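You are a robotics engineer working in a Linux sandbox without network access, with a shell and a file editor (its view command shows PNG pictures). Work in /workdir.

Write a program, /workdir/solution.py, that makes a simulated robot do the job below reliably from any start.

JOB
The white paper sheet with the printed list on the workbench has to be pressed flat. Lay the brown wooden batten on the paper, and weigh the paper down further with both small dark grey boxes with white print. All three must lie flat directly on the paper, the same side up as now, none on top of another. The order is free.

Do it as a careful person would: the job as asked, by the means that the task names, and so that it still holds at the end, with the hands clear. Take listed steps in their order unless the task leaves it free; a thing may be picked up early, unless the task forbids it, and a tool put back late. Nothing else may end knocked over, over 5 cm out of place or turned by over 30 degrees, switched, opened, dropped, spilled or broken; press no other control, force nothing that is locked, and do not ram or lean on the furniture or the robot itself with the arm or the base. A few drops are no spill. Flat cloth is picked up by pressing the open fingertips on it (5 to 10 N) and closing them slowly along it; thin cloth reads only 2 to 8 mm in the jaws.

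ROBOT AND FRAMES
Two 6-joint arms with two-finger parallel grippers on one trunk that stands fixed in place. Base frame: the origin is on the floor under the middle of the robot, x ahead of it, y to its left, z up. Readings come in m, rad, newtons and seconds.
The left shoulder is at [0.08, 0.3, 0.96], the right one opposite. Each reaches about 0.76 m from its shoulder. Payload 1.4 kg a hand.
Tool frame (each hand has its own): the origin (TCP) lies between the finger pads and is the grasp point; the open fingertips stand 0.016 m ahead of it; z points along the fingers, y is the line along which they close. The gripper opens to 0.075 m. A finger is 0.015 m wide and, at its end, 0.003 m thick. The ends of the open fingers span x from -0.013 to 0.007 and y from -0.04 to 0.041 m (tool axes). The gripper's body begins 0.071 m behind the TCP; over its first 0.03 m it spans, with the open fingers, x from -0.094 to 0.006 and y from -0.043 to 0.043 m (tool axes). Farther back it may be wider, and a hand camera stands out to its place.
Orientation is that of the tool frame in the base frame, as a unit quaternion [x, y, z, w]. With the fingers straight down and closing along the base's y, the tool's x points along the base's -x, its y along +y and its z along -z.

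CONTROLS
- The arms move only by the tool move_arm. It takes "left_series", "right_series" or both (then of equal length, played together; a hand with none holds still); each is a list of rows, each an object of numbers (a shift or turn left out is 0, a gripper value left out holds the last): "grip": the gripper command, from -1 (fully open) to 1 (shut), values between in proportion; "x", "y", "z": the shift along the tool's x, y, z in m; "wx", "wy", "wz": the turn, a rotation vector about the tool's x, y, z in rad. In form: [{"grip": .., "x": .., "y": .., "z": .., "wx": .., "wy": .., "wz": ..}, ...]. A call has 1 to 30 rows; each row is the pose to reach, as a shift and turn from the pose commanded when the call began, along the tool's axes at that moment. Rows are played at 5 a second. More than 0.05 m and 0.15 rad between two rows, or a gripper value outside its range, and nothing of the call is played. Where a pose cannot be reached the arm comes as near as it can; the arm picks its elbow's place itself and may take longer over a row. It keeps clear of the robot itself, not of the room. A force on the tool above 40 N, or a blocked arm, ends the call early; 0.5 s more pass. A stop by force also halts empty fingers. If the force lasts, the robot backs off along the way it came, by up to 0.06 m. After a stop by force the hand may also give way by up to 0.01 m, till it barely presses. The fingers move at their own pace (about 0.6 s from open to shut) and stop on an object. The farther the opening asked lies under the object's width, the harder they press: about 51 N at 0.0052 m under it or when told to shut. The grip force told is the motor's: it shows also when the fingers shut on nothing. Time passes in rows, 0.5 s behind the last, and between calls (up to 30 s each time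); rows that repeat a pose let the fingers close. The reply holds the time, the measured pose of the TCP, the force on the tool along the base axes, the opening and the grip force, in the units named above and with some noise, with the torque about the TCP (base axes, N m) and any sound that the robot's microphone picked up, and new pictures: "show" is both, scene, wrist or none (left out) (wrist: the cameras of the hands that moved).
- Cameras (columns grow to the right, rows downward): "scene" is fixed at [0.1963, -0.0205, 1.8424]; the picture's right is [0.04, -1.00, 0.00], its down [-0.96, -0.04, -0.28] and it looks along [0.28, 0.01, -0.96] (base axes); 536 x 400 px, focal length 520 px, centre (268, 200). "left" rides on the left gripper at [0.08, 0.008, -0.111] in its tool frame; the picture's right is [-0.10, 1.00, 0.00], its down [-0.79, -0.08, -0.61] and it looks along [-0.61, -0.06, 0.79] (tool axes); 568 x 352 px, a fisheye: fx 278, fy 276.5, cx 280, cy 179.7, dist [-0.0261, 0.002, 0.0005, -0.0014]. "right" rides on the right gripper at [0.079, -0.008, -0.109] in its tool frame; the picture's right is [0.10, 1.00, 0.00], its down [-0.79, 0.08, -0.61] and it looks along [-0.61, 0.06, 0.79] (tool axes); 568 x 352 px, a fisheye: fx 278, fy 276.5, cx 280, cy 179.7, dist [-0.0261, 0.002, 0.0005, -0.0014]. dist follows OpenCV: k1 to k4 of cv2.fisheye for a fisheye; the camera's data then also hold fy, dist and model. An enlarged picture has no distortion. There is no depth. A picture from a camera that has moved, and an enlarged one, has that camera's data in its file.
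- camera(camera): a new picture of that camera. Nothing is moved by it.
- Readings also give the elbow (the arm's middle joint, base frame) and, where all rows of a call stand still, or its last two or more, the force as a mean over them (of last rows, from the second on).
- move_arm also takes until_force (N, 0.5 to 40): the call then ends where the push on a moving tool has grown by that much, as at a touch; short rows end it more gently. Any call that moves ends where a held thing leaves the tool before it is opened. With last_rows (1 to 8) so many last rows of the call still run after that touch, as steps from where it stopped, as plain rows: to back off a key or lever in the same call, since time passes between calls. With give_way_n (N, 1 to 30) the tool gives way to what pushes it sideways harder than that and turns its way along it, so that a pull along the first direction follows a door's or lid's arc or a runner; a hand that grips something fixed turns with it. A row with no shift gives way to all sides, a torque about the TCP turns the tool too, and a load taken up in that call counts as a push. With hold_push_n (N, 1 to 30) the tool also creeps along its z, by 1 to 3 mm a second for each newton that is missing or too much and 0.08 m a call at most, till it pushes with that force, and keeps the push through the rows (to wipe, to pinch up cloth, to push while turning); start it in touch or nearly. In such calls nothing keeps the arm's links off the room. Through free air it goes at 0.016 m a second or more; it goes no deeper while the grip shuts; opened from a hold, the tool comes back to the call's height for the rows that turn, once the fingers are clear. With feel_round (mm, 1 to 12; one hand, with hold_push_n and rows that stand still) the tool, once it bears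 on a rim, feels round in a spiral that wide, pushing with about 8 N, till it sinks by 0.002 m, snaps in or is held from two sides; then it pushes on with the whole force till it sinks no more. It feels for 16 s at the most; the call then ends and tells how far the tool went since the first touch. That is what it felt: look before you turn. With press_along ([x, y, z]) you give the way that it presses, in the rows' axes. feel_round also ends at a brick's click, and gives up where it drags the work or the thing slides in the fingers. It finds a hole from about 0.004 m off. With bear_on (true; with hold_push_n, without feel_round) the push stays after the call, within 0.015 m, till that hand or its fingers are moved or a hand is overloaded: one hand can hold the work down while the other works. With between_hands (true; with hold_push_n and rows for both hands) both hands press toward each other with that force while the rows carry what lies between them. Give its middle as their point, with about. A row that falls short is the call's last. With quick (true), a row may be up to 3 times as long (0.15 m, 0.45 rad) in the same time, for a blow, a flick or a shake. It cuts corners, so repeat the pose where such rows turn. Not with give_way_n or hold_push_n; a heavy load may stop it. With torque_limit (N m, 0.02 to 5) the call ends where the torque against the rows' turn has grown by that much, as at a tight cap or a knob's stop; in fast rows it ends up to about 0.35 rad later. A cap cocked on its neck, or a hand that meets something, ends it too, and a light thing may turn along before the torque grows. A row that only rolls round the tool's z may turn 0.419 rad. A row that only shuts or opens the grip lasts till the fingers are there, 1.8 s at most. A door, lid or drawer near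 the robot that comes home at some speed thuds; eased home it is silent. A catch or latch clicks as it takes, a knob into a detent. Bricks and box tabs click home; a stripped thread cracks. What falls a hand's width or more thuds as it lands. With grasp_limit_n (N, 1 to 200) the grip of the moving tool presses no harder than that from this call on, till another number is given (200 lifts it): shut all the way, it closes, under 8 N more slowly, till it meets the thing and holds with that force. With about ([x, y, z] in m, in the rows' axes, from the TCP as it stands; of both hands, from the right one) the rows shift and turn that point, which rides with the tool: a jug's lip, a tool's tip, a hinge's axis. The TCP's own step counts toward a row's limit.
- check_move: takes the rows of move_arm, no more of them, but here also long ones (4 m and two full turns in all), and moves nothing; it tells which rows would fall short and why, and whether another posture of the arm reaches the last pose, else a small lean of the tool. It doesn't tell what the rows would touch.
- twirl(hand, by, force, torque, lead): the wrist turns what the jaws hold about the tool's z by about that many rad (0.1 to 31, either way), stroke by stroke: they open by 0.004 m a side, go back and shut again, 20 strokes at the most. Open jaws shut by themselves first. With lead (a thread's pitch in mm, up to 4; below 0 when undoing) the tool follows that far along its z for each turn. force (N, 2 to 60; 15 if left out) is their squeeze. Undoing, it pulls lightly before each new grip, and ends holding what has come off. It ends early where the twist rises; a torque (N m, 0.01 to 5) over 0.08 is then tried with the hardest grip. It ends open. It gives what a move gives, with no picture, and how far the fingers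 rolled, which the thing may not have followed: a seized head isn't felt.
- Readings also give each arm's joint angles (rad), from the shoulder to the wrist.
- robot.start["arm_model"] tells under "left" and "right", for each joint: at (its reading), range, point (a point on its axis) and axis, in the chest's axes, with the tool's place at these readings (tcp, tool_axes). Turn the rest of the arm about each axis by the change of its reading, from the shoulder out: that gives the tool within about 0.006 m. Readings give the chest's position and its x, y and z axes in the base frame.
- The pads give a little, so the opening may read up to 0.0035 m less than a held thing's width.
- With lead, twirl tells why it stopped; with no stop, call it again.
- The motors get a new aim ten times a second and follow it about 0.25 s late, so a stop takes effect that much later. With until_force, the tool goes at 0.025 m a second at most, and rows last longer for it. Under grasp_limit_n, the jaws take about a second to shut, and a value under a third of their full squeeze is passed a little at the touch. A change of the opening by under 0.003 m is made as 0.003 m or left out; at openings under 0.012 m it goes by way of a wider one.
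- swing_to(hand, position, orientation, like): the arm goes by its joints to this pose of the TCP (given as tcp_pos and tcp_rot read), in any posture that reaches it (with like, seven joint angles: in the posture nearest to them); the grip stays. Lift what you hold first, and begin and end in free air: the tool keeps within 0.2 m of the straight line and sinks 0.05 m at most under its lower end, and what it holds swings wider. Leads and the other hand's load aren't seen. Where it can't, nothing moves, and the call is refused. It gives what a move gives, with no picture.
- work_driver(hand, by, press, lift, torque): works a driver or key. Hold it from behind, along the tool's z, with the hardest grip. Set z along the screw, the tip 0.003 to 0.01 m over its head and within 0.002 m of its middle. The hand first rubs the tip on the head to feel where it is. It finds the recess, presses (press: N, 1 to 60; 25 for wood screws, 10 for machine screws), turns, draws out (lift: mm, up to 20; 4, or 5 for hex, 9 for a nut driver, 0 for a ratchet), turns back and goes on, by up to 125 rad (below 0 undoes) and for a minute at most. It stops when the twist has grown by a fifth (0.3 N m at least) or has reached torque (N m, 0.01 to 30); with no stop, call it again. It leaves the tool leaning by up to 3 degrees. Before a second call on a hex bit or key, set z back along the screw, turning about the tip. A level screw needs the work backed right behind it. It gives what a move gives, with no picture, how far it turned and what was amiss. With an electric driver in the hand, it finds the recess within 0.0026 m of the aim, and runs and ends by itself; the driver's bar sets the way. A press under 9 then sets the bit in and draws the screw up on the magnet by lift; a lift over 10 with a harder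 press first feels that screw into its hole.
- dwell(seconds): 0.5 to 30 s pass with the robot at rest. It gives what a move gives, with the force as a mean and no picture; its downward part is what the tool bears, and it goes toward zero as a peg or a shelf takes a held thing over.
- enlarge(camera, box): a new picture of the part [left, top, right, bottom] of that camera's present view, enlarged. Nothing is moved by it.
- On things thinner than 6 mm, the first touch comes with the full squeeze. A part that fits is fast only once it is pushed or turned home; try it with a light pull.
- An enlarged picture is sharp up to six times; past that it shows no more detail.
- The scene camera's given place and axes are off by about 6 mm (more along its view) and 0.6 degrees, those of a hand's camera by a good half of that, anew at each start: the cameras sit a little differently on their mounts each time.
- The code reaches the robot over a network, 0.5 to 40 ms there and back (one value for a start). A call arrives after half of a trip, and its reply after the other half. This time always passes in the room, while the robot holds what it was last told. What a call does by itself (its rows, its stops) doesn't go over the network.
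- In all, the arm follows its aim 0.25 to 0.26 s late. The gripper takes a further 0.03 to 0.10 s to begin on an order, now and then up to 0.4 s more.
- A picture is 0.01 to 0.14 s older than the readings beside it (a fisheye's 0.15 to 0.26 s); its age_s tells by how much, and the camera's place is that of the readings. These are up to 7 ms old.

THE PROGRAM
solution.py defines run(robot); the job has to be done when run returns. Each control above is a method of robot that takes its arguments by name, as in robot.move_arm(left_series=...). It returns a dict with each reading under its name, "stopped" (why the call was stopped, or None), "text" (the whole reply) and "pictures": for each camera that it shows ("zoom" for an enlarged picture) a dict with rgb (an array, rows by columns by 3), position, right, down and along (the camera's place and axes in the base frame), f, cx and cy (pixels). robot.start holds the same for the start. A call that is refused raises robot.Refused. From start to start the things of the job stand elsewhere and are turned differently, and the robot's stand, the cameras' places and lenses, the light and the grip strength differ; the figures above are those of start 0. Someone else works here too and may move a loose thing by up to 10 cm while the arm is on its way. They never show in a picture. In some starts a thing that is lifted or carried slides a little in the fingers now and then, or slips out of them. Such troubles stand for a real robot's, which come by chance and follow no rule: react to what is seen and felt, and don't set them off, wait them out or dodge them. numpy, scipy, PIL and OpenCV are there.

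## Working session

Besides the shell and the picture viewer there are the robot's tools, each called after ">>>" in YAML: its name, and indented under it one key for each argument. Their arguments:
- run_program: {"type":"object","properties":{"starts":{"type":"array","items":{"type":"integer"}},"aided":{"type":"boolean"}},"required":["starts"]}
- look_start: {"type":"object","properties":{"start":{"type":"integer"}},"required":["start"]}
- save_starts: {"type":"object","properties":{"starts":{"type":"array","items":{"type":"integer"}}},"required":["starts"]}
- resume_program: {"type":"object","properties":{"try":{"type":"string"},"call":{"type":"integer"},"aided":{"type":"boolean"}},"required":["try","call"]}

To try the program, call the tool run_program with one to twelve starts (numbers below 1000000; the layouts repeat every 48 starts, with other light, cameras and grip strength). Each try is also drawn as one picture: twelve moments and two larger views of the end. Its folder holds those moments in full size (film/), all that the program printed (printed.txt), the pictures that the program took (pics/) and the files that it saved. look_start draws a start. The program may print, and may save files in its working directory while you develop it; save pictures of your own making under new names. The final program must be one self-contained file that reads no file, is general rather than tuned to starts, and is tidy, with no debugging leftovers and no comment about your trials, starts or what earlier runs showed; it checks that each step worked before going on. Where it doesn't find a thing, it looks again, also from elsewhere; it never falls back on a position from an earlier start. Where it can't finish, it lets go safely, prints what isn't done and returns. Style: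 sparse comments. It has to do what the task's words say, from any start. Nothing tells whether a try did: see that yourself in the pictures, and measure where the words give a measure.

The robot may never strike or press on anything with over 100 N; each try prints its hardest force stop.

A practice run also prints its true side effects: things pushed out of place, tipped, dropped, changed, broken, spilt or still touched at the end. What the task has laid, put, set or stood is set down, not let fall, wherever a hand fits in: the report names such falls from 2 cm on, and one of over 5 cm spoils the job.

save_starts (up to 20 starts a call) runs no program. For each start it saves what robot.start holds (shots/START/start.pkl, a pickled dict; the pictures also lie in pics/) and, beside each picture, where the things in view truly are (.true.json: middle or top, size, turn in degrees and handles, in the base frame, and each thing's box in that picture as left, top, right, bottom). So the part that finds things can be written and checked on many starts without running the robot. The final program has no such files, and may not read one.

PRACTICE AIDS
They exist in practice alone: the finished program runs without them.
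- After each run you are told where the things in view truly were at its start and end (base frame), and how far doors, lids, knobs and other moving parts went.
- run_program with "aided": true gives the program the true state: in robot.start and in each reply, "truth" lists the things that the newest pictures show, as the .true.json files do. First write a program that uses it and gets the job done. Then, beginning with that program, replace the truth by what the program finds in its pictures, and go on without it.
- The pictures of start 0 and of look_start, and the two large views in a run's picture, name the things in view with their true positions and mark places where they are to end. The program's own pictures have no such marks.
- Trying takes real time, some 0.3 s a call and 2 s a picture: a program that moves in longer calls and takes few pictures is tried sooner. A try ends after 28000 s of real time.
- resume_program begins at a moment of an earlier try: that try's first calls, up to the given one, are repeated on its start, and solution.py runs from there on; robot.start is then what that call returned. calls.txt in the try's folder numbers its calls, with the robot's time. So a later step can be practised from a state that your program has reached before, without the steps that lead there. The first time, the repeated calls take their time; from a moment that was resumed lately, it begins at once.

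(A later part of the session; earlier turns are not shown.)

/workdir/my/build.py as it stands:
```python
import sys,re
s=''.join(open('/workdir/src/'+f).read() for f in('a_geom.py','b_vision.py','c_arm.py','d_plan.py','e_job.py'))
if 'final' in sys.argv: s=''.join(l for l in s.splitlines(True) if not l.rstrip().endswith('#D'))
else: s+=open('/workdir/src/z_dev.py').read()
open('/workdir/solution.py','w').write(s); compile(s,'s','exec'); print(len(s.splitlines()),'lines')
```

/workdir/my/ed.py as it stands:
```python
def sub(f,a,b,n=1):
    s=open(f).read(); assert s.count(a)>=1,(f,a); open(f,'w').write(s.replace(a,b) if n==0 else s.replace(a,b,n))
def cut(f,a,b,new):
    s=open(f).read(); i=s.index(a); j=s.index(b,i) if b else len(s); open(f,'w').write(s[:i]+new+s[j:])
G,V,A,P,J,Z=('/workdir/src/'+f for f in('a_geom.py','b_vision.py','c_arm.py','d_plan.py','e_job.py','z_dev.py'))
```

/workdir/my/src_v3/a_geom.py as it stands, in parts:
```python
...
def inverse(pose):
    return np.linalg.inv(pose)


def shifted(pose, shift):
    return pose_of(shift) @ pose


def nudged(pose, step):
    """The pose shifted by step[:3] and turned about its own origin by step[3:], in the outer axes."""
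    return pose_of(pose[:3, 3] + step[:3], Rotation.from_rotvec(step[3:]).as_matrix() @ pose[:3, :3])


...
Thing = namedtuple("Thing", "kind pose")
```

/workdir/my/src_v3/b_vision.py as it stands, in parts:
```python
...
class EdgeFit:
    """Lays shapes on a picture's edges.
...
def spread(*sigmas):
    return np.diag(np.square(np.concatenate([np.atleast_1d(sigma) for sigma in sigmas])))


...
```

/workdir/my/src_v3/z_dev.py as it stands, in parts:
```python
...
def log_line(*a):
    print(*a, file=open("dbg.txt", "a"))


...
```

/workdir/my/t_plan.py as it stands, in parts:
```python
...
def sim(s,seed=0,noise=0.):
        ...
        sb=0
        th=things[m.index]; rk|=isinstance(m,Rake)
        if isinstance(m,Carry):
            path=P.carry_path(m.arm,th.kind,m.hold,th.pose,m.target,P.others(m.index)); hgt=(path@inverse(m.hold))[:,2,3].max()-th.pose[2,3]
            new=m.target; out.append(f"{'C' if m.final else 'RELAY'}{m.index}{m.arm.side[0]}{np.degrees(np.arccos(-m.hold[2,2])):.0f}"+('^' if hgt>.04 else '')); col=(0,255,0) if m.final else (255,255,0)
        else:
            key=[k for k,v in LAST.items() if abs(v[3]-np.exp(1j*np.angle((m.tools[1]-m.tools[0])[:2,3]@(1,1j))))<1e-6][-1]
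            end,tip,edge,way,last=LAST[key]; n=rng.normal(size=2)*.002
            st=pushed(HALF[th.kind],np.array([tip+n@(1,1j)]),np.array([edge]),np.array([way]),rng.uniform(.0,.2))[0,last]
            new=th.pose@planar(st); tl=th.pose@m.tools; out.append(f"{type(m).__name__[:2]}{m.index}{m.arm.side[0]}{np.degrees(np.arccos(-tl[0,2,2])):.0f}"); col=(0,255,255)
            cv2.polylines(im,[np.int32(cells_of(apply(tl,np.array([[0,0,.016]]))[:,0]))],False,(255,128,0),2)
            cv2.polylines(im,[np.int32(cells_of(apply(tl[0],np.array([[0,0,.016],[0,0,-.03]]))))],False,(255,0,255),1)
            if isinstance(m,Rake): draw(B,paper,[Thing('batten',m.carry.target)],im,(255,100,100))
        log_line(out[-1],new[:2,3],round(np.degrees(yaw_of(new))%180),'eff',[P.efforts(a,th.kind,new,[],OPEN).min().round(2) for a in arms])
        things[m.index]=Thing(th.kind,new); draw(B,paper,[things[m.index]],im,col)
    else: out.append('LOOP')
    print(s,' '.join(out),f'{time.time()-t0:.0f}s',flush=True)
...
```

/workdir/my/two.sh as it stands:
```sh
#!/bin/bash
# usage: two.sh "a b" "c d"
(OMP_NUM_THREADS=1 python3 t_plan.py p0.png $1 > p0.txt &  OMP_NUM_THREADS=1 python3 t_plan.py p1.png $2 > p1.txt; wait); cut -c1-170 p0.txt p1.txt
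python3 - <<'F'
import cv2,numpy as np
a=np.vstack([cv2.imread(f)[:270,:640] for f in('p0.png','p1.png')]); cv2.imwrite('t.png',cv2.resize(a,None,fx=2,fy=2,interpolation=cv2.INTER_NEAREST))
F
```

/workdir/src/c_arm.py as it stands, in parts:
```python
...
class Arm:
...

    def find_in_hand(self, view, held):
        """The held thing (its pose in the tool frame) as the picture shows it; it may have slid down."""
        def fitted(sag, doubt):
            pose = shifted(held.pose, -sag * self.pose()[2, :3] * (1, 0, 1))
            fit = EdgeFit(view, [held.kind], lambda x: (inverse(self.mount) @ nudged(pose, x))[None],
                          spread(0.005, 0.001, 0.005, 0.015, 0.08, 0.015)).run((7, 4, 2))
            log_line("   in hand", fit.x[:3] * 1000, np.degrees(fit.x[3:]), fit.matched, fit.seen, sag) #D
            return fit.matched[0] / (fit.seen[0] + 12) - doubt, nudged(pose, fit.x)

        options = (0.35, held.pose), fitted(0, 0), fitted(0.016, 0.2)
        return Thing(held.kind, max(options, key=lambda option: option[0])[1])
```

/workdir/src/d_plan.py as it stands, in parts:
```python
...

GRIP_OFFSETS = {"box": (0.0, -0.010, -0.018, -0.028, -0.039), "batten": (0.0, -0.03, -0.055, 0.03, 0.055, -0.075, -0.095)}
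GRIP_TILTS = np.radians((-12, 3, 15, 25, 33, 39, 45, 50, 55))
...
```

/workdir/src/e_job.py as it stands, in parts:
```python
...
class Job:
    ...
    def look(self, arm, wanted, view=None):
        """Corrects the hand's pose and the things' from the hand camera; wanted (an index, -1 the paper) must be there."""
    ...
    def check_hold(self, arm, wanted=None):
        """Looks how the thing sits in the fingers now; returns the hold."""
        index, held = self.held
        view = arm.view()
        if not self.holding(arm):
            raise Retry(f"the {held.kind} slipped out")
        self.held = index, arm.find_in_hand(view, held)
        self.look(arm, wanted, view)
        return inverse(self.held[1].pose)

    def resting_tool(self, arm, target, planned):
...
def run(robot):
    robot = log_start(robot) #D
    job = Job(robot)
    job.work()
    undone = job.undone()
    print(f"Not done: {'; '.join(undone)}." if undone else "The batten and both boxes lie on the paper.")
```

```bash
cd /workdir; for d in runs/022_*; do awk '/^plan CARRY.*box/,/^PLAN/' $d/dbg.txt | grep "^plan\|at grasp\|in hand.* 0$\|down\|truth" | sed "s/('ten[^)]*), //; s/('ist[^)]*), //" | awk '/truth/{if(p)print;p=0;next}{print; p=/in hand/}' | cut -c1-130; done
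```

```text
plan CARRY off 39 box left tilt 39 slack 107 (545,101,6) -> (377,-112,139) call 35
  at grasp [-1.29  0.11 -0.95] z 1.548567584389482
   in hand [-0.72  0.04  0.23] [ 0.16 -0.77 -0.14] [25.95] [46.01] 0
       truth [('box', [0.723, -0.254, 0.897], 157.0, 0), ('box', [0.546, 0.099, 0.918], 7.0, 2)]
   in hand [-0.14  0.02 -0.52] [-0.    0.18  0.1 ] [39.94] [45.96] 0
       truth [('box', [0.723, -0.254, 0.897], 157.0, 0), ('box', [0.383, -0.11, 0.923], -41.0, 2)]
   in hand [-3.82 -0.01 -1.17] [ 0.01  5.03 -0.02] [33.46] [41.43] 0
       truth [('box', [0.723, -0.254, 0.897], 157.0, 0), ('box', [0.382, -0.113, 0.911], -41.0, 1)]
   in hand [-1.66 -0.03 -1.74] [-0.01 -0.62  0.02] [17.36] [39.42] 0
       truth [('box', [0.723, -0.254, 0.897], 157.0, 0), ('box', [0.379, -0.111, 0.901], -41.0, 5)]
  down [ 1.15 -3.1   3.8 ]
plan CARRY off 39 box right tilt 50 slack 13 (717,-249,156) -> (458,-35,49) call 57
  at grasp [ 1.49  0.68 -1.01] z -0.49589986625575566
   in hand [-1.04  0.15 -0.52] [ 0.11 -1.6  -0.14] [46.15] [46.15] 0
       truth [('box', [0.718, -0.254, 0.917], 157.0, 2), ('box', [0.382, -0.115, 0.897], -41.0, 0)]
   in hand [-0.07 -0.02 -0.26] [-0.    0.21 -0.01] [43.] [45.] 0
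       truth [('box', [0.465, -0.047, 0.921], -131.0, 3), ('box', [0.382, -0.115, 0.897], -41.0, 0)]
   in hand [ 0.45 -0.14 -0.25] [-0.01 -0.45 -0.07] [24.02] [46.02] 0
       truth [('box', [0.461, -0.043, 0.905], -131.0, 3), ('box', [0.382, -0.115, 0.897], -41.0, 0)]
  down [ 1.64  0.51 -0.11]
plan CARRY off 39 box left tilt 39 slack 89 (603,232,16) -> (548,120,139) call 35
  at grasp [-0.35  0.23 -0.19] z 0.3728175310091508
   in hand [ 0.69 -0.19  0.11] [ 0.06 -1.42  0.03] [36.6] [46.9] 0
       truth [('box', [0.631, -0.163, 0.897], -5.0, 0), ('box', [0.58, 0.231, 0.918], -165.0, 2)]
   in hand [0.45 0.21 0.17] [-0.12  1.55  0.18] [40.03] [46.03] 0
       truth [('box', [0.631, -0.163, 0.897], -5.0, 0), ('box', [0.53, 0.129, 0.924], 141.0, 3)]
   in hand [-3.87  0.01 -0.73] [ 0.03  4.85 -0.12] [32.15] [41.65] 0
       truth [('box', [0.631, -0.163, 0.897], -5.0, 0), ('box', [0.532, 0.122, 0.913], 139.0, 1)]
   in hand [-1.49 -0.01 -1.64] [ 0.    0.44 -0.  ] [14.4] [39.4] 0
       truth [('box', [0.631, -0.163, 0.897], -5.0, 0), ('box', [0.528, 0.122, 0.901], 139.0, 4)]
  down [ 3.76 -1.87  3.84]
plan CARRY off 39 box right tilt 39 slack 59 (646,-164,175) -> (483,29,49) call 57
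  at grasp [ 1.79  0.7  -0.14] z -1.0171736669991605
   in hand [2.11 0.21 1.03] [ 0.14 -0.91  0.08] [33.92] [45.92] 0
       truth [('box', [0.626, -0.163, 0.919], -5.0, 2), ('box', [0.533, 0.121, 0.897], 139.0, 0)]
   in hand [-0.69  0.15  0.19] [0.15 0.63 0.03] [29.83] [45.83] 0
       truth [('box', [0.466, 0.019, 0.922], 49.0, 2), ('box', [0.533, 0.121, 0.897], 139.0, 0)]
   in hand [0.06 0.03 0.23] [ 0.05 -0.03 -0.01] [30.31] [45.84] 0
       truth [('box', [0.467, 0.023, 0.909], 49.0, 1), ('box', [0.533, 0.121, 0.897], 139.0, 0)]
  down [ 1.42  0.96 -2.34]
plan CARRY off 39 box left tilt 39 slack 47 (569,37,7) -> (369,-122,139) call 35
  at grasp [ 1.31 -0.37  1.31] z -1.8458291039202823
   in hand [ 3.25 -0.15  5.19] [ 0.01  8.15 -0.15] [29.] [43.34] 0
       truth [('box', [0.668, -0.305, 0.897], 126.0, 0), ('box', [0.576, 0.044, 0.919], 8.0, 1)]
   in hand [-1.47  0.   -0.46] [ 0.11  2.02 -0.21] [30.] [41.51] 0
       truth [('box', [0.668, -0.305, 0.897], 126.0, 0), ('box', [0.376, -0.107, 0.925], -41.0, 6)]
   in hand [ -8.56   0.01 -12.5 ] [ 0.11 10.56 -0.06] [30.83] [37.88] 0
       truth [('box', [0.668, -0.305, 0.897], 126.0, 0), ('box', [0.378, -0.11, 0.912], -41.0, 9)]
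  down [-0.42 -2.75  3.95]
plan CARRY off 39 box right tilt 55 slack 19 (657,-315,126) -> (451,-46,49) call 56
  at grasp [-0.63 -1.03 -1.85] z 1.571771576898806
   in hand [1.45 0.15 1.81] [ 0.06 -1.45 -0.02] [46.] [46.] 0
       truth [('box', [0.666, -0.304, 0.922], 126.0, 1), ('box', [0.382, -0.116, 0.897], -41.0, 0)]
   in hand [3.37 0.02 0.79] [ 0.04 -1.27 -0.12] [51.28] [58.4] 0
       truth [('box', [0.459, -0.048, 0.915], -132.0, 5), ('box', [0.382, -0.116, 0.897], -41.0, 0)]
   in hand [-7.14  0.   -3.32] [-0.08  4.13  0.11] [33.] [42.] 0
       truth [('box', [0.459, -0.044, 0.906], -131.0, 6), ('box', [0.382, -0.116, 0.897], -41.0, 0)]
   in hand [0.92 0.   0.38] [-0.06 -0.52  0.15] [19.] [42.] 0
       truth [('box', [0.461, -0.04, 0.901], -131.0, 1), ('box', [0.382, -0.116, 0.897], -41.0, 0)]
  down [2.82 2.3  2.72]
```

```bash
cd /workdir; grep -n "look v\|in hand.* 0$" runs/022_start4/dbg.txt | cut -c1-90 | sed -n 10,30p; python3 - <<'F'
import cv2,numpy as np
ims=[cv2.imread(f'runs/022_start{s}/v{n:03d}.jpg')[:260,130:430] for s,n in ((4,13),(4,14),(4,15),(30,14),(30,15),(30,16))]
cv2.imwrite('/tmp/t.png',cv2.resize(np.vstack([np.hstack(ims[:3]),np.hstack(ims[3:])]),None,fx=1.6,fy=1.6,interpolation=cv2.INTER_CUBIC))
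F
```

```text
48:   look v9 True err [-12.46 -19.12  -9.44] [-2.66  1.43  0.72] change [ 0.   -0.63  0.1
68:   look v11 True err [-14.66  -5.95   0.11] [ 0.4  -0.42 -0.21] change [-1.43  2.11  2.
72:   look v12 True err [-15.69  -7.54   0.18] [ 0.38 -0.32 -0.43] change [-0.98 -1.41  0.
77:   in hand [ 3.25 -0.15  5.19] [ 0.01  8.15 -0.15] [29.] [43.34] 0
79:   look v13 True err [-15.91  -7.13  -0.92] [ 0.52 -0.22 -0.37] change [-0.26  0.77 -1.
83:   in hand [-1.47  0.   -0.46] [ 0.11  2.02 -0.21] [30.] [41.51] 0
85:   look v14 True err [-16.18  -2.13  -3.5 ] [ 0.92 -0.54 -0.16] change [ 0.3   2.64 -1.
89:   in hand [ -8.56   0.01 -12.5 ] [ 0.11 10.56 -0.06] [30.83] [37.88] 0
91:   look v15 True err [-15.61  -2.12  -3.66] [ 0.89 -0.51 -0.24] change [ 0.67 -0.12 -0.
110:   look v17 True err [-13.48 -11.83  -5.49] [-1.77  3.3   0.92] change [0.58 2.29 0.88
113:   look v18 True err [-13.87  -8.79  -6.3 ] [-1.5   3.53  1.07] change [ 0.6   2.56 -0
120:   in hand [1.45 0.15 1.81] [ 0.06 -1.45 -0.02] [46.] [46.] 0
122:   look v19 False err [-13.54  -7.77  -7.02] [-1.25  3.59  1.08] change [0. 0. 0.] [ 0
126:   in hand [3.37 0.02 0.79] [ 0.04 -1.27 -0.12] [51.28] [58.4] 0
128:   look v20 True err [-12.32 -15.64 -11.04] [-1.91  1.76  0.83] change [ 2.76 -2.71 -0
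132:   in hand [-7.14  0.   -3.32] [-0.08  4.13  0.11] [33.] [42.] 0
134:   look v21 True err [-12.03 -15.52 -10.65] [-1.84  1.65  0.94] change [0.42 0.38 0.19
138:   in hand [0.92 0.   0.38] [-0.06 -0.52  0.15] [19.] [42.] 0
140:   look v22 True err [-10.25 -13.3  -11.98] [-2.23  1.22  0.8 ] change [ 1.55  1.95 -0
```

View /tmp/t.png

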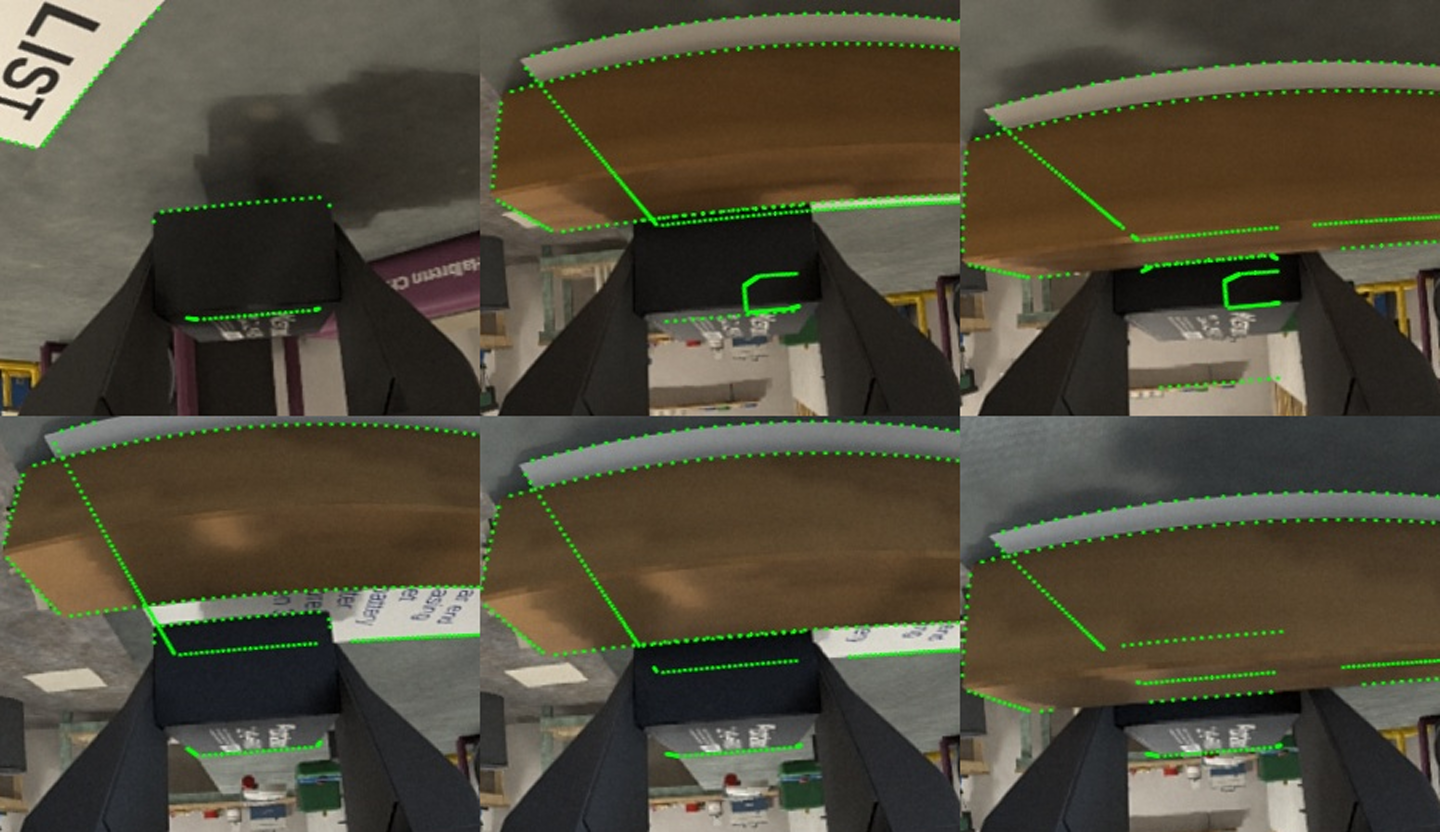

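```bash
cd /workdir/my; cat > /tmp/e.py <<'F'
from ed import *
sub(P,'"box": (0.0, -0.010, -0.018, -0.028, -0.039)','"box": (0.0, -0.010, -0.018, -0.027, -0.036, -0.043)')
cut(A,"    def find_in_hand(",None,'''    def find_in_hand(self, view, held, others):
        """The held thing (its pose in the tool frame) as the picture shows it; it may have slid down."""
        def fitted(sag, doubt):
            pose = shifted(held.pose, -sag * self.pose()[2, :3] * (1, 0, 1))
            fit = EdgeFit(view, [held.kind], lambda x: inverse(self.mount) @ np.array([nudged(pose, x), *around]),
                          spread(0.005, 0.001, 0.005, 0.015, 0.05, 0.015), [other.kind for other in others]).run((7, 4, 2))
            log_line("   in hand", fit.x[:3] * 1000, np.degrees(fit.x[3:]), fit.matched, fit.seen, sag) #D
            return fit.matched[0] / (fit.seen[0] + 12) - doubt, nudged(pose, fit.x)

        around = [inverse(self.pose()) @ other.pose for other in others]
        options = (0.5, held.pose), fitted(0, 0), fitted(0.016, 0.12)
        return Thing(held.kind, max(options, key=lambda option: option[0])[1])
''')
sub(J,'''        self.held = index, arm.find_in_hand(view, held)
        self.look(arm, wanted, view)
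''','''        self.look(arm, wanted, view)
        self.held = index, arm.find_in_hand(view, held, self.things[:index] + self.things[index + 1:])
''')
F
PYTHONPATH=. python3 /tmp/e.py; awk '{print $7}' h.txt | sort -n | awk '{a[NR]=$1}END{for(i=1;i<10;i++)printf "%s ",a[int(NR*i/10)]}'; echo
sed -i 's/rng.uniform(.0,.2))\[0,last\]/rng.uniform(.0,.15))[0,max(last-int(rng.random()<.6),1)]/' t_plan.py; K=24 N=0.007 timeout 575 ./two.sh "36 136 236 336 436 536 12 112 212 312" "45 145 245 345 445 545 39 139 239 339"
```

```text
0.56 0.65 0.70 0.73 0.77 0.79 0.81 0.82 0.83 
36 RELAY2r50 Ra1l55 Ra1r55 Pu1l57 C0r39 C1l55 C2r50^ 31s
36 RELAY2r50 Ra1r55 Ra1l55 Ra1r55 Pu1l68 C1l55 C0r50^ C2r45 38s
36 RELAY2r50 Ra1l55 Ra1r55 C2r45 C1l55 C0r50^ 23s
36 RELAY2r50 Ra1l55 Ra1r55 C2r45 C1l55 C0r50^ 24s
36 RELAY2r50 Ra1r55 Ra1l55 Ra1r55 Pu1l57 Pu1l57 C1l55 C2r45 C0r45^ 35s
36 RELAY2r50 Ra1l55 Ra1r55 Pu1l57 C0r55^ C2r45 C1l55^ 21s
12 RELAY2r39 Ra1r55 Ra1l55 Pu1l68 C1l55 C0r55^ C0r55 C0l33 C2r50 28s
12 RELAY2r45 Ra1l55 Ra1r55 C0r55^ C0l45 C1l55 C2l50^ 20s
12 RELAY2r39 Ra1l55 Ra1l55 C2l50 C0r50 C0l50 C1l55^ 23s
12 RELAY2r39 Ra1l55 Ra1r55 C1l55 C2l50^ C0r50 23s
45 Ra1l55 Ra1l55 Ra1l55 C2l50 C1l55 C0l55^ 24s
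45 Ra1l55 Pu1l68 Pu1l57 Ra1l55 Pu1l68 C1l55 C2l50 C0l55^ 48s
45 Ra1l55 Ra1l55 Pu1l57 C2l50 C1l55 C0l55^ 27s
45 Ra1l55 Ra1l55 Pu1l38 C2l50 C1l55 C0l55^ 21s
45 Ra1l55 Ra1l55 Pu1l57 Pu1l68 C2l50 C1l55 C0l55^ 21s
45 Ra1l55 Ra1l55 Ra1l55 Pu1l68 Pu1l57 C2l50 C1l55 C0l55^ 30s
39 Ra1r55 Pu1l68 C2l45 C1l55 C0r50 13s
39 Ra1r55 Ra1l55 Ra1l55 Pu1l68 Ra1l55 Ra1l55 Ra1l55 Ra1l55 C2l45 C1l55 C0r50 38s
39 Ra1r55 Ra1r55 Ra1l55 Ra1l55 C2l45 C1l55 C0r55 25s
39 Ra1r55 C2l39 C1l55 C0r50 10s
```

```bash
cd /workdir && python3 my/build.py && wc -l src/* solution.py && cat src/a_geom.py
```

```text
1439 lines
    88 src/a_geom.py
   313 src/b_vision.py
   240 src/c_arm.py
   391 src/d_plan.py
   295 src/e_job.py
   112 src/z_dev.py
  1439 solution.py
  2878 total
"""Weigh the paper down with the batten and both boxes.

The scene camera finds the things, the hand cameras correct the arms' readings,
and a small planner picks arm, grasp and place. What no level grasp reaches is
first drawn nearer with the fingertips or handed on by way of the bench.
"""
import itertools
from collections import namedtuple

import cv2
import numpy as np
from scipy.linalg import block_diag
from scipy.spatial.transform import Rotation

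BENCH_Z = 0.88
HALF = {"paper": np.array([0.100, 0.080, 0.0005]),
        "batten": np.array([0.110, 0.019, 0.015]),
        "box": np.array([0.040, 0.029, 0.017])}
UP = np.array([0.0, 0.0, 1.0])


# ---------------------------------------------------------------- poses

def pose_of(position=(0, 0, 0), rotation=np.eye(3)):
    position, rotation = np.asarray(position, float), np.asarray(rotation)
    pose = np.zeros(np.broadcast_shapes(position.shape[:-1], rotation.shape[:-2]) + (4, 4))
    pose[..., :3, :3], pose[..., :3, 3], pose[..., 3, 3] = rotation, position, 1
    return pose


def about(axis, angle):
    """Pose of a turn about the x, y or z axis (0, 1, 2)."""
    angle = np.asarray(angle, float)
    pose = pose_of(np.zeros(angle.shape + (3,)))
    i, j = (axis + 1) % 3, (axis + 2) % 3
    pose[..., i, i] = pose[..., j, j] = np.cos(angle)
    pose[..., j, i], pose[..., i, j] = np.sin(angle), -np.sin(angle)
    return pose


def apply(pose, points):
    return points @ np.swapaxes(pose[..., :3, :3], -1, -2) + pose[..., None, :3, 3]


def inverse(pose):
    return np.linalg.inv(pose)


def shifted(pose, shift):
    return pose_of(shift) @ pose


def nudged(pose, step):
    """The pose shifted by step[:3] and turned about its own origin by step[3:], in the outer axes."""
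    return pose_of(pose[:3, 3] + step[:3], Rotation.from_rotvec(step[3:]).as_matrix() @ pose[:3, :3])


def step_between(start, end):
    turn = Rotation.from_matrix(end[:3, :3] @ start[:3, :3].T).as_rotvec()
    return np.r_[end[:3, 3] - start[:3, 3], turn]


def line(start, end, count=5):
    step = step_between(start, end)
    return np.array([nudged(start, step * share) for share in np.linspace(0, 1, count + 1)[1:]])


def lying(kind, x, y, yaw):
    return pose_of(np.stack(np.broadcast_arrays(x, y, BENCH_Z + HALF[kind][2]), -1)) @ about(2, yaw)


def slid(pose, step):
    return nudged(pose, np.array([step[0], step[1], 0, 0, 0, step[2]]))


def yaw_of(pose):
    return np.arctan2(pose[..., 1, 0], pose[..., 0, 0])


def distance_to(kind, pose, points):
    """Signed distance of points from a thing's surface."""
    beyond = np.abs(apply(inverse(pose), points)) - HALF[kind]
    return np.linalg.norm(np.maximum(beyond, 0), axis=-1) + np.minimum(beyond.max(-1), 0)


Thing = namedtuple("Thing", "kind pose")
```

```bash
cd /workdir && cat src/b_vision.py
```

```text
# ---------------------------------------------------------------- pictures

# Colour mixes that are higher on a thing than around it.
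CONTRAST = {"paper": (0.33, 0.33, 0.33), "batten": (1.0, 0.0, -1.0),
            "box": (-0.33, -0.33, -0.33), "fingers": (-0.33, -0.33, -0.33)}
# The open finger's outline as the hand camera sees it: along the inner edge to the tip, then back outside.
FINGER_OUTLINE = np.array([[-0.0303, 0.0386, -0.0123], [-0.0140, 0.0392, 0.0148], [0.0000, 0.0372, 0.0152],
                           [0.0068, 0.0388, 0.0160], [0.0065, 0.0408, 0.0079], [0.0071, 0.0446, -0.0143],
                           [0.0071, 0.0531, -0.0341]])
PRINT_HALF = np.array([0.030, 0.017])
CELL = 0.0025
MAP_ORIGIN = np.array([0.15, -0.60])
MAP_SHAPE = (380, 480)


class View:
    def __init__(self, picture, pose=None):
        self.rgb = picture["rgb"].astype(np.float32)
        self.focal = np.array([picture["f"], picture.get("fy", picture["f"])])
        self.centre = np.array([picture["cx"], picture["cy"]]) - 0.5
        self.dist = picture.get("dist")
        axes = np.column_stack([picture["right"], picture["down"], picture["along"]])
        self.pose = pose_of(picture["position"], Rotation.from_matrix(axes).as_matrix()) if pose is None else pose
        self.usable = np.zeros(self.rgb.shape[:2], np.uint8)
        self.usable[3:-3, 3:-3] = 1
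        if self.dist is not None:
            rows, columns = np.indices(self.usable.shape)
            self.usable[np.hypot(columns - self.centre[0], rows - self.centre[1]) > self.focal[0]] = 0

    def pixels(self, points):
        """Where points given in the camera's frame show."""
        if self.dist is None:
            return points[..., :2] / points[..., 2:] * self.focal + self.centre
        radius = np.hypot(points[..., 0], points[..., 1]) + 1e-12
        angle = np.minimum(np.arctan2(radius, points[..., 2]), 1.4)
        bent = angle * np.polyval([*self.dist[::-1], 1], angle ** 2)
        return points[..., :2] * (bent / radius)[..., None] * self.focal + self.centre

    def project(self, points):
        return self.pixels(apply(inverse(self.pose), points))

    def ignore(self, points, border=6):
        """Leaves out the hull of these points (camera frame)."""
        hull = cv2.convexHull(np.rint(self.pixels(points)).astype(np.int32))
        cv2.fillConvexPoly(self.usable, hull, 0)
        cv2.polylines(self.usable, [hull], True, 0, 2 * border)

    def from_above(self, height):
        """The picture laid on the bench's map at this height over the bench, and where it has content."""
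        cells = np.moveaxis(np.indices(MAP_SHAPE), 0, -1) * CELL + MAP_ORIGIN
        pixels = self.project(np.dstack([cells, np.full(MAP_SHAPE, BENCH_Z + height)]))
        return sample(self.rgb, pixels), sample(self.usable, pixels) > 0


def sample(image, pixels):
    return cv2.remap(image, pixels.astype(np.float32), None, cv2.INTER_LINEAR)


def blurred(image, sigma):
    return cv2.GaussianBlur(image, (0, 0), sigma)


def outline(kind, eye):
    """Points on a shape's silhouette seen from eye, with tangents that have the shape on their right."""
    if kind == "fingers":
        corners = [FINGER_OUTLINE[::-1], FINGER_OUTLINE * (1, -1, 1)]
        edges = [edge for line in corners for edge in zip(line, line[1:])]
        spacing, trim = 0.001, 0.0005
    else:
        half, edges = HALF[kind], []
        for along in range(2 if kind == "paper" else 3):
            i, j = (along + 1) % 3, (along + 2) % 3
            for si, sj in itertools.product((-1, 1), repeat=2):
                if (si * eye[i] > half[i]) != (sj * eye[j] > half[j]):
                    middle = si * half[i] * np.eye(3)[i] + sj * half[j] * np.eye(3)[j]
                    reach = half[along] * np.eye(3)[along]
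                    reach *= np.sign(np.cross(middle - eye, reach) @ middle) or 1
                    edges.append((middle - reach, middle + reach))
        spacing, trim = 0.003, 0.003
    points, tangents = [np.zeros((0, 3))], [np.zeros((0, 3))]
    for start, end in edges:
        length = np.linalg.norm(end - start)
        places = np.linspace(trim, length - trim, int(length / spacing))
        points.append(start + np.outer(places / length, end - start))
        tangents.append(np.tile((end - start) * spacing / length, (len(places), 1)))
    return np.vstack(points), np.vstack(tangents)


def hidden_by(kind, pose, points):
    """Which points a thing hides; all in the camera's frame."""
    eye = inverse(pose)[:3, 3]
    rays = points @ pose[:3, :3] + 1e-12
    first, second = (-HALF[kind] - 0.002 - eye) / rays, (HALF[kind] + 0.002 - eye) / rays
    enter, leave = np.minimum(first, second).max(1), np.maximum(first, second).min(1)
    return (enter < leave) & (enter < 1) & (leave > 0)


Fit = namedtuple("Fit", "x cov matched seen")


class EdgeFit:
    """Lays shapes on a picture's edges.

    poses(x) gives the shapes, and after them the things that only hide them, in the camera's frame; x ~ N(0, cov).
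    """

    def __init__(self, view, kinds, poses, cov, hiding=()):
        self.view, self.kinds, self.poses, self.cov, self.hiding = view, kinds, poses, cov, hiding
        self.prior = np.linalg.inv(cov)
        self.rgb = blurred(view.rgb, 0.7)

    def edge_points(self, x):
        poses, found = self.poses(x), []
        for index, (kind, pose) in enumerate(zip(self.kinds, poses)):
            points, tangents = outline(kind, inverse(pose)[:3, 3])
            shown = np.ones(len(points), bool)
            for other, other_kind in enumerate([*self.kinds, *self.hiding]):
                if other != index and other_kind in ("box", "batten"):
                    shown &= ~hidden_by(other_kind, poses[other], apply(pose, points))
            found.append((points[shown], tangents[shown], np.full(shown.sum(), index)))
        points, tangents, self.owner = map(np.concatenate, zip(*found))

        def pixels(poses, points):
            return self.view.pixels(apply(poses[self.owner], points[:, None])[:, 0])

        self.at = pixels(poses, points)
        along = pixels(poses, points + tangents) - self.at
        length = np.linalg.norm(along, axis=1) + 1e-9
        self.outward = along[:, ::-1] * (-1, 1) / length[:, None]
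        self.weight = np.minimum(length / 3, 1)
        self.mix = np.array([CONTRAST[kind] for kind in self.kinds])[self.owner]
        self.motion = np.stack([(pixels(self.poses(x + dx), points) - self.at) / 1e-5
                                for dx in np.eye(len(x)) * 1e-5], -1)

    def contrast(self, rgb, at, reach):
        inner, outer = sample(rgb, at - self.outward * reach), sample(rgb, at + self.outward * reach)
        step = ((inner - outer) * self.mix).sum(-1) / ((inner + outer).mean(-1) / 2 + 10)
        return step * sample(self.view.usable, at)

    def search(self, x, blur, spread):
        self.edge_points(x)
        steps = np.random.default_rng(0).multivariate_normal(0 * x, self.cov * spread ** 2, 3000)
        steps[0] = 0
        at = self.at + np.einsum("pik,nk->npi", self.motion, steps)
        score = np.tanh(self.contrast(blurred(self.rgb, 0.6 * blur), at, blur) / 0.4) @ self.weight
        tried = x + steps
        return tried[np.argmax(score - 0.5 * ((tried @ self.prior) * tried).sum(1))]

    def refine(self, x, radius):
        self.edge_points(x)
        offsets = np.arange(-radius, radius + 0.1, 0.5)
        steps = self.contrast(self.rgb, self.at + offsets[:, None, None] * self.outward, 1.0)
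        peak = (steps * np.exp(-0.5 * (offsets[:, None] / radius) ** 2)).argmax(0)
        inner = peak.clip(1, len(offsets) - 2)
        before, top, after = (steps[inner + k, np.arange(len(peak))] for k in (-1, 0, 1))
        miss = offsets[inner] + 0.25 * np.clip((before - after) / (before - 2 * top + after - 1e-9), -2, 2)
        seen = self.weight * sample(self.view.usable, self.at[None])[0]
        good = seen * ((peak == inner) & (top > 0.08))
        slope = np.einsum("pi,pik->pk", self.outward, self.motion)
        dx = 0 * x
        for _ in range(6):
            weight = good / (1 + ((miss - slope @ dx) / max(0.8, radius / 3)) ** 2) ** 2 / 4
            information = slope.T @ (slope * weight[:, None]) + self.prior
            dx = np.linalg.solve(information, slope.T @ (weight * miss) - self.prior @ x)
        matched = good * (np.abs(miss - slope @ dx) < 1.5)
        return Fit(x + dx, np.linalg.inv(information),
                   *(np.bincount(self.owner, part, len(self.kinds)) for part in (matched, seen)))

    def run(self, blurs=(3,)):
        expected = found = np.zeros(len(self.cov))
        for level, blur in enumerate(blurs):
            found = self.search(found, blur, 0.4 ** level)
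        fits = []
        for x, radii in ((expected, (4, 3, 3, 3)), (found, (8, 6, 4, 3, 3))):
            for radius in radii:
                fit = self.refine(x, radius)
                x = fit.x
            fits.append(fit)
        return max(fits, key=lambda fit: fit.matched.sum() - 0.5 * fit.seen.sum() - fit.x @ self.prior @ fit.x)


def spread(*sigmas):
    return np.diag(np.square(np.concatenate([np.atleast_1d(sigma) for sigma in sigmas])))


def cells_of(points):
    return ((points[..., :2] - MAP_ORIGIN) / CELL)[..., ::-1]


def fill_hull(mask, cells, value=1):
    cv2.fillConvexPoly(mask, cv2.convexHull(np.rint(cells).astype(np.int32)), value)


def disc(radius):
    return cv2.getStructuringElement(cv2.MORPH_ELLIPSE, (2 * radius + 1,) * 2)


def corners_of(thing):
    return apply(thing.pose, HALF[thing.kind] * np.array(list(itertools.product((-1, 1), repeat=3))))


def covered_by(view, things):
    """The part of the bench's map that the things hide from the camera."""
    eye, covered = view.pose[:3, 3], np.zeros(MAP_SHAPE, np.uint8)
    for corners in map(corners_of, things):
        fill_hull(covered, cells_of(eye + (corners - eye) * (BENCH_Z - eye[2]) / (corners[:, 2:] - eye[2])))
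    return cv2.dilate(covered, disc(2))


class Bench:
    """The bench top in a scene picture: its extent, its colour and what else stands on it."""
    CLUTTER_HEIGHT = 0.05

    def __init__(self, view):
        self.view = view
        rgb, shown = view.from_above(0)
        log = blurred(np.log(rgb + 10), 2)
        green, warm = log @ (-0.5, 1, -0.5), log @ (1, 0, -1)
        low, high = np.percentile(green[shown], (15, 90))
        level = np.uint8(np.clip((green - low) / (high - low), 0, 1) * 255)
        bare = shown & (level > cv2.threshold(level[shown], 0, 1, cv2.THRESH_OTSU)[0])
        bare &= (np.abs(warm - np.median(warm[bare])) < 0.15) & (green < high + 0.1)
        self.bare = cv2.morphologyEx(np.uint8(bare), cv2.MORPH_OPEN, disc(3))
        _, labels, stats, _ = cv2.connectedComponentsWithStats(self.bare)
        self.top = np.zeros(MAP_SHAPE, np.uint8)
        fill_hull(self.top, cv2.findNonZero(np.uint8(labels == 1 + stats[1:, cv2.CC_STAT_AREA].argmax())))

    def map_clutter(self, things):
        eye, clutter = self.view.pose[:3, 3], np.zeros(MAP_SHAPE, np.uint8)
        unknown = self.top & (1 - self.bare) & (1 - covered_by(self.view, things))
        for thing in things:
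            middle = thing.pose[:3, 3]
            core = middle + (corners_of(thing) - middle) * (0.9 if thing.kind == "paper" else 0.2)
            fill_hull(self.top, np.vstack([cv2.findNonZero(self.top)[:, 0], cells_of(core)]))
        unknown = cv2.morphologyEx(unknown, cv2.MORPH_OPEN, disc(3))
        for contour in cv2.findContours(unknown, cv2.RETR_EXTERNAL, cv2.CHAIN_APPROX_SIMPLE)[0]:
            if cv2.contourArea(contour) * CELL ** 2 > 0.002:
                cv2.drawContours(clutter, [contour], 0, 1, -1)
        shrink = 1 - self.CLUTTER_HEIGHT / (eye[2] - BENCH_Z)
        raised = cv2.warpAffine(clutter, cv2.getRotationMatrix2D(tuple(cells_of(eye)), 0, shrink), MAP_SHAPE[::-1])
        self.to_clutter = cv2.distanceTransform(1 - (clutter & raised), cv2.DIST_L2, 5) * CELL
        self.to_edge = cv2.distanceTransform(self.top, cv2.DIST_L2, 5) * CELL

    @staticmethod
    def look_up(distances, points):
        cells = np.rint(cells_of(points)).astype(int)
        return distances[cells[..., 1].clip(0, MAP_SHAPE[0] - 1), cells[..., 0].clip(0, MAP_SHAPE[1] - 1)]

    def inside(self, points):
        return self.look_up(self.to_edge, points)

    def clear_of_clutter(self, points):
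        above = points[..., 2] - BENCH_Z - self.CLUTTER_HEIGHT
        return np.hypot(self.look_up(self.to_clutter, points), np.maximum(above, 0))


def zone_mean(image, yaw, half, inner, outer):
    """Mean of the image over the band from inner to outer (m) around a turned rectangle's rim."""
    span = int((np.hypot(*half) + 0.03) / CELL)
    offsets = np.moveaxis(np.mgrid[-span:span + 1, -span:span + 1], 0, -1) * CELL
    beyond = (np.abs(offsets @ about(2, yaw)[:2, :2]) - half).max(-1)
    zone = np.clip(np.minimum(beyond - inner, outer - beyond) / CELL + 0.5, 0, 1)
    return cv2.filter2D(image, -1, zone / zone.sum())


def likely_places(view, bench, kind, count, solids=()):
    """Where the picture, seen from above, looks most like this kind of thing, and how much."""
    rgb, shown = view.from_above(2 * HALF[kind][2])
    log, bare = np.log(rgb + 10), shown & (bench.bare > 0)
    if not bare.any():
        return []
    log -= np.median(log[bare], axis=0)
    light = log.mean(2)
    if kind == "paper":
        like = np.clip(light / 0.4, 0, 1) - np.clip(log[..., 0] - log[..., 2] - 0.3, 0, 1)
    else:
        like = np.clip(np.minimum(log[..., 0] - log[..., 1], log[..., 1] - log[..., 2]) / 0.25, 0, 1)
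    like = np.where(covered_by(view, solids) > 0, 0.6, like * shown)

    def score(yaw):
        if kind != "box":
            return zone_mean(like, yaw, HALF[kind][:2], -0.02, 0) - zone_mean(like, yaw, HALF[kind][:2], 0.003, 0.015)
        border, square = (zone_mean(light ** power, yaw, HALF[kind][:2], -0.007, -0.002) for power in (1, 2))
        printed = np.minimum(zone_mean(light, yaw, PRINT_HALF, -0.008, 0), zone_mean(light, yaw, PRINT_HALF, -0.02, -0.008))
        odd = np.sqrt(np.abs(square - border ** 2)) + np.abs(border - np.clip(border, -0.8, 0))
        return (np.minimum(printed - border, 0.5) - 1.5 * odd) * 2

    yaws = np.radians(np.arange(0, 180, 6))
    scores = np.array([score(yaw) for yaw in yaws])
    best = scores.max(0) * cv2.dilate(bench.top, disc(30)) * shown
    places = []
    for _ in range(count):
        i, j = np.unravel_index(best.argmax(), best.shape)
        if best[i, j] < 0.2:
            break
        pose = lying(kind, *(MAP_ORIGIN + CELL * np.array([i, j])), yaws[scores[:, i, j].argmax()])
        places.append((Thing(kind, pose), best[i, j]))
        cv2.circle(best, (int(j), int(i)), 18, 0, -1)
    return places


def fit_lying(view, thing, others=()):
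    """Fits one thing on the bench; gives it back with the share of its outline that was found."""
    to_camera = inverse(view.pose)

    def poses(x):
        seen = to_camera @ np.array([slid(thing.pose, x), *(other.pose for other in others)])
        seen[:, :3, 3] *= 1 + x[3]
        return seen

    leeway = spread(0.002, 0.002, 0.04, 0.012) if thing.kind == "box" else spread(0.004, 0.004, 0.04, 0.012)
    fit = EdgeFit(view, [thing.kind], poses, leeway, [other.kind for other in others]).run((3,))
    return Thing(thing.kind, slid(thing.pose, fit.x)), fit.matched[0] / (fit.seen[0] + 5)
```

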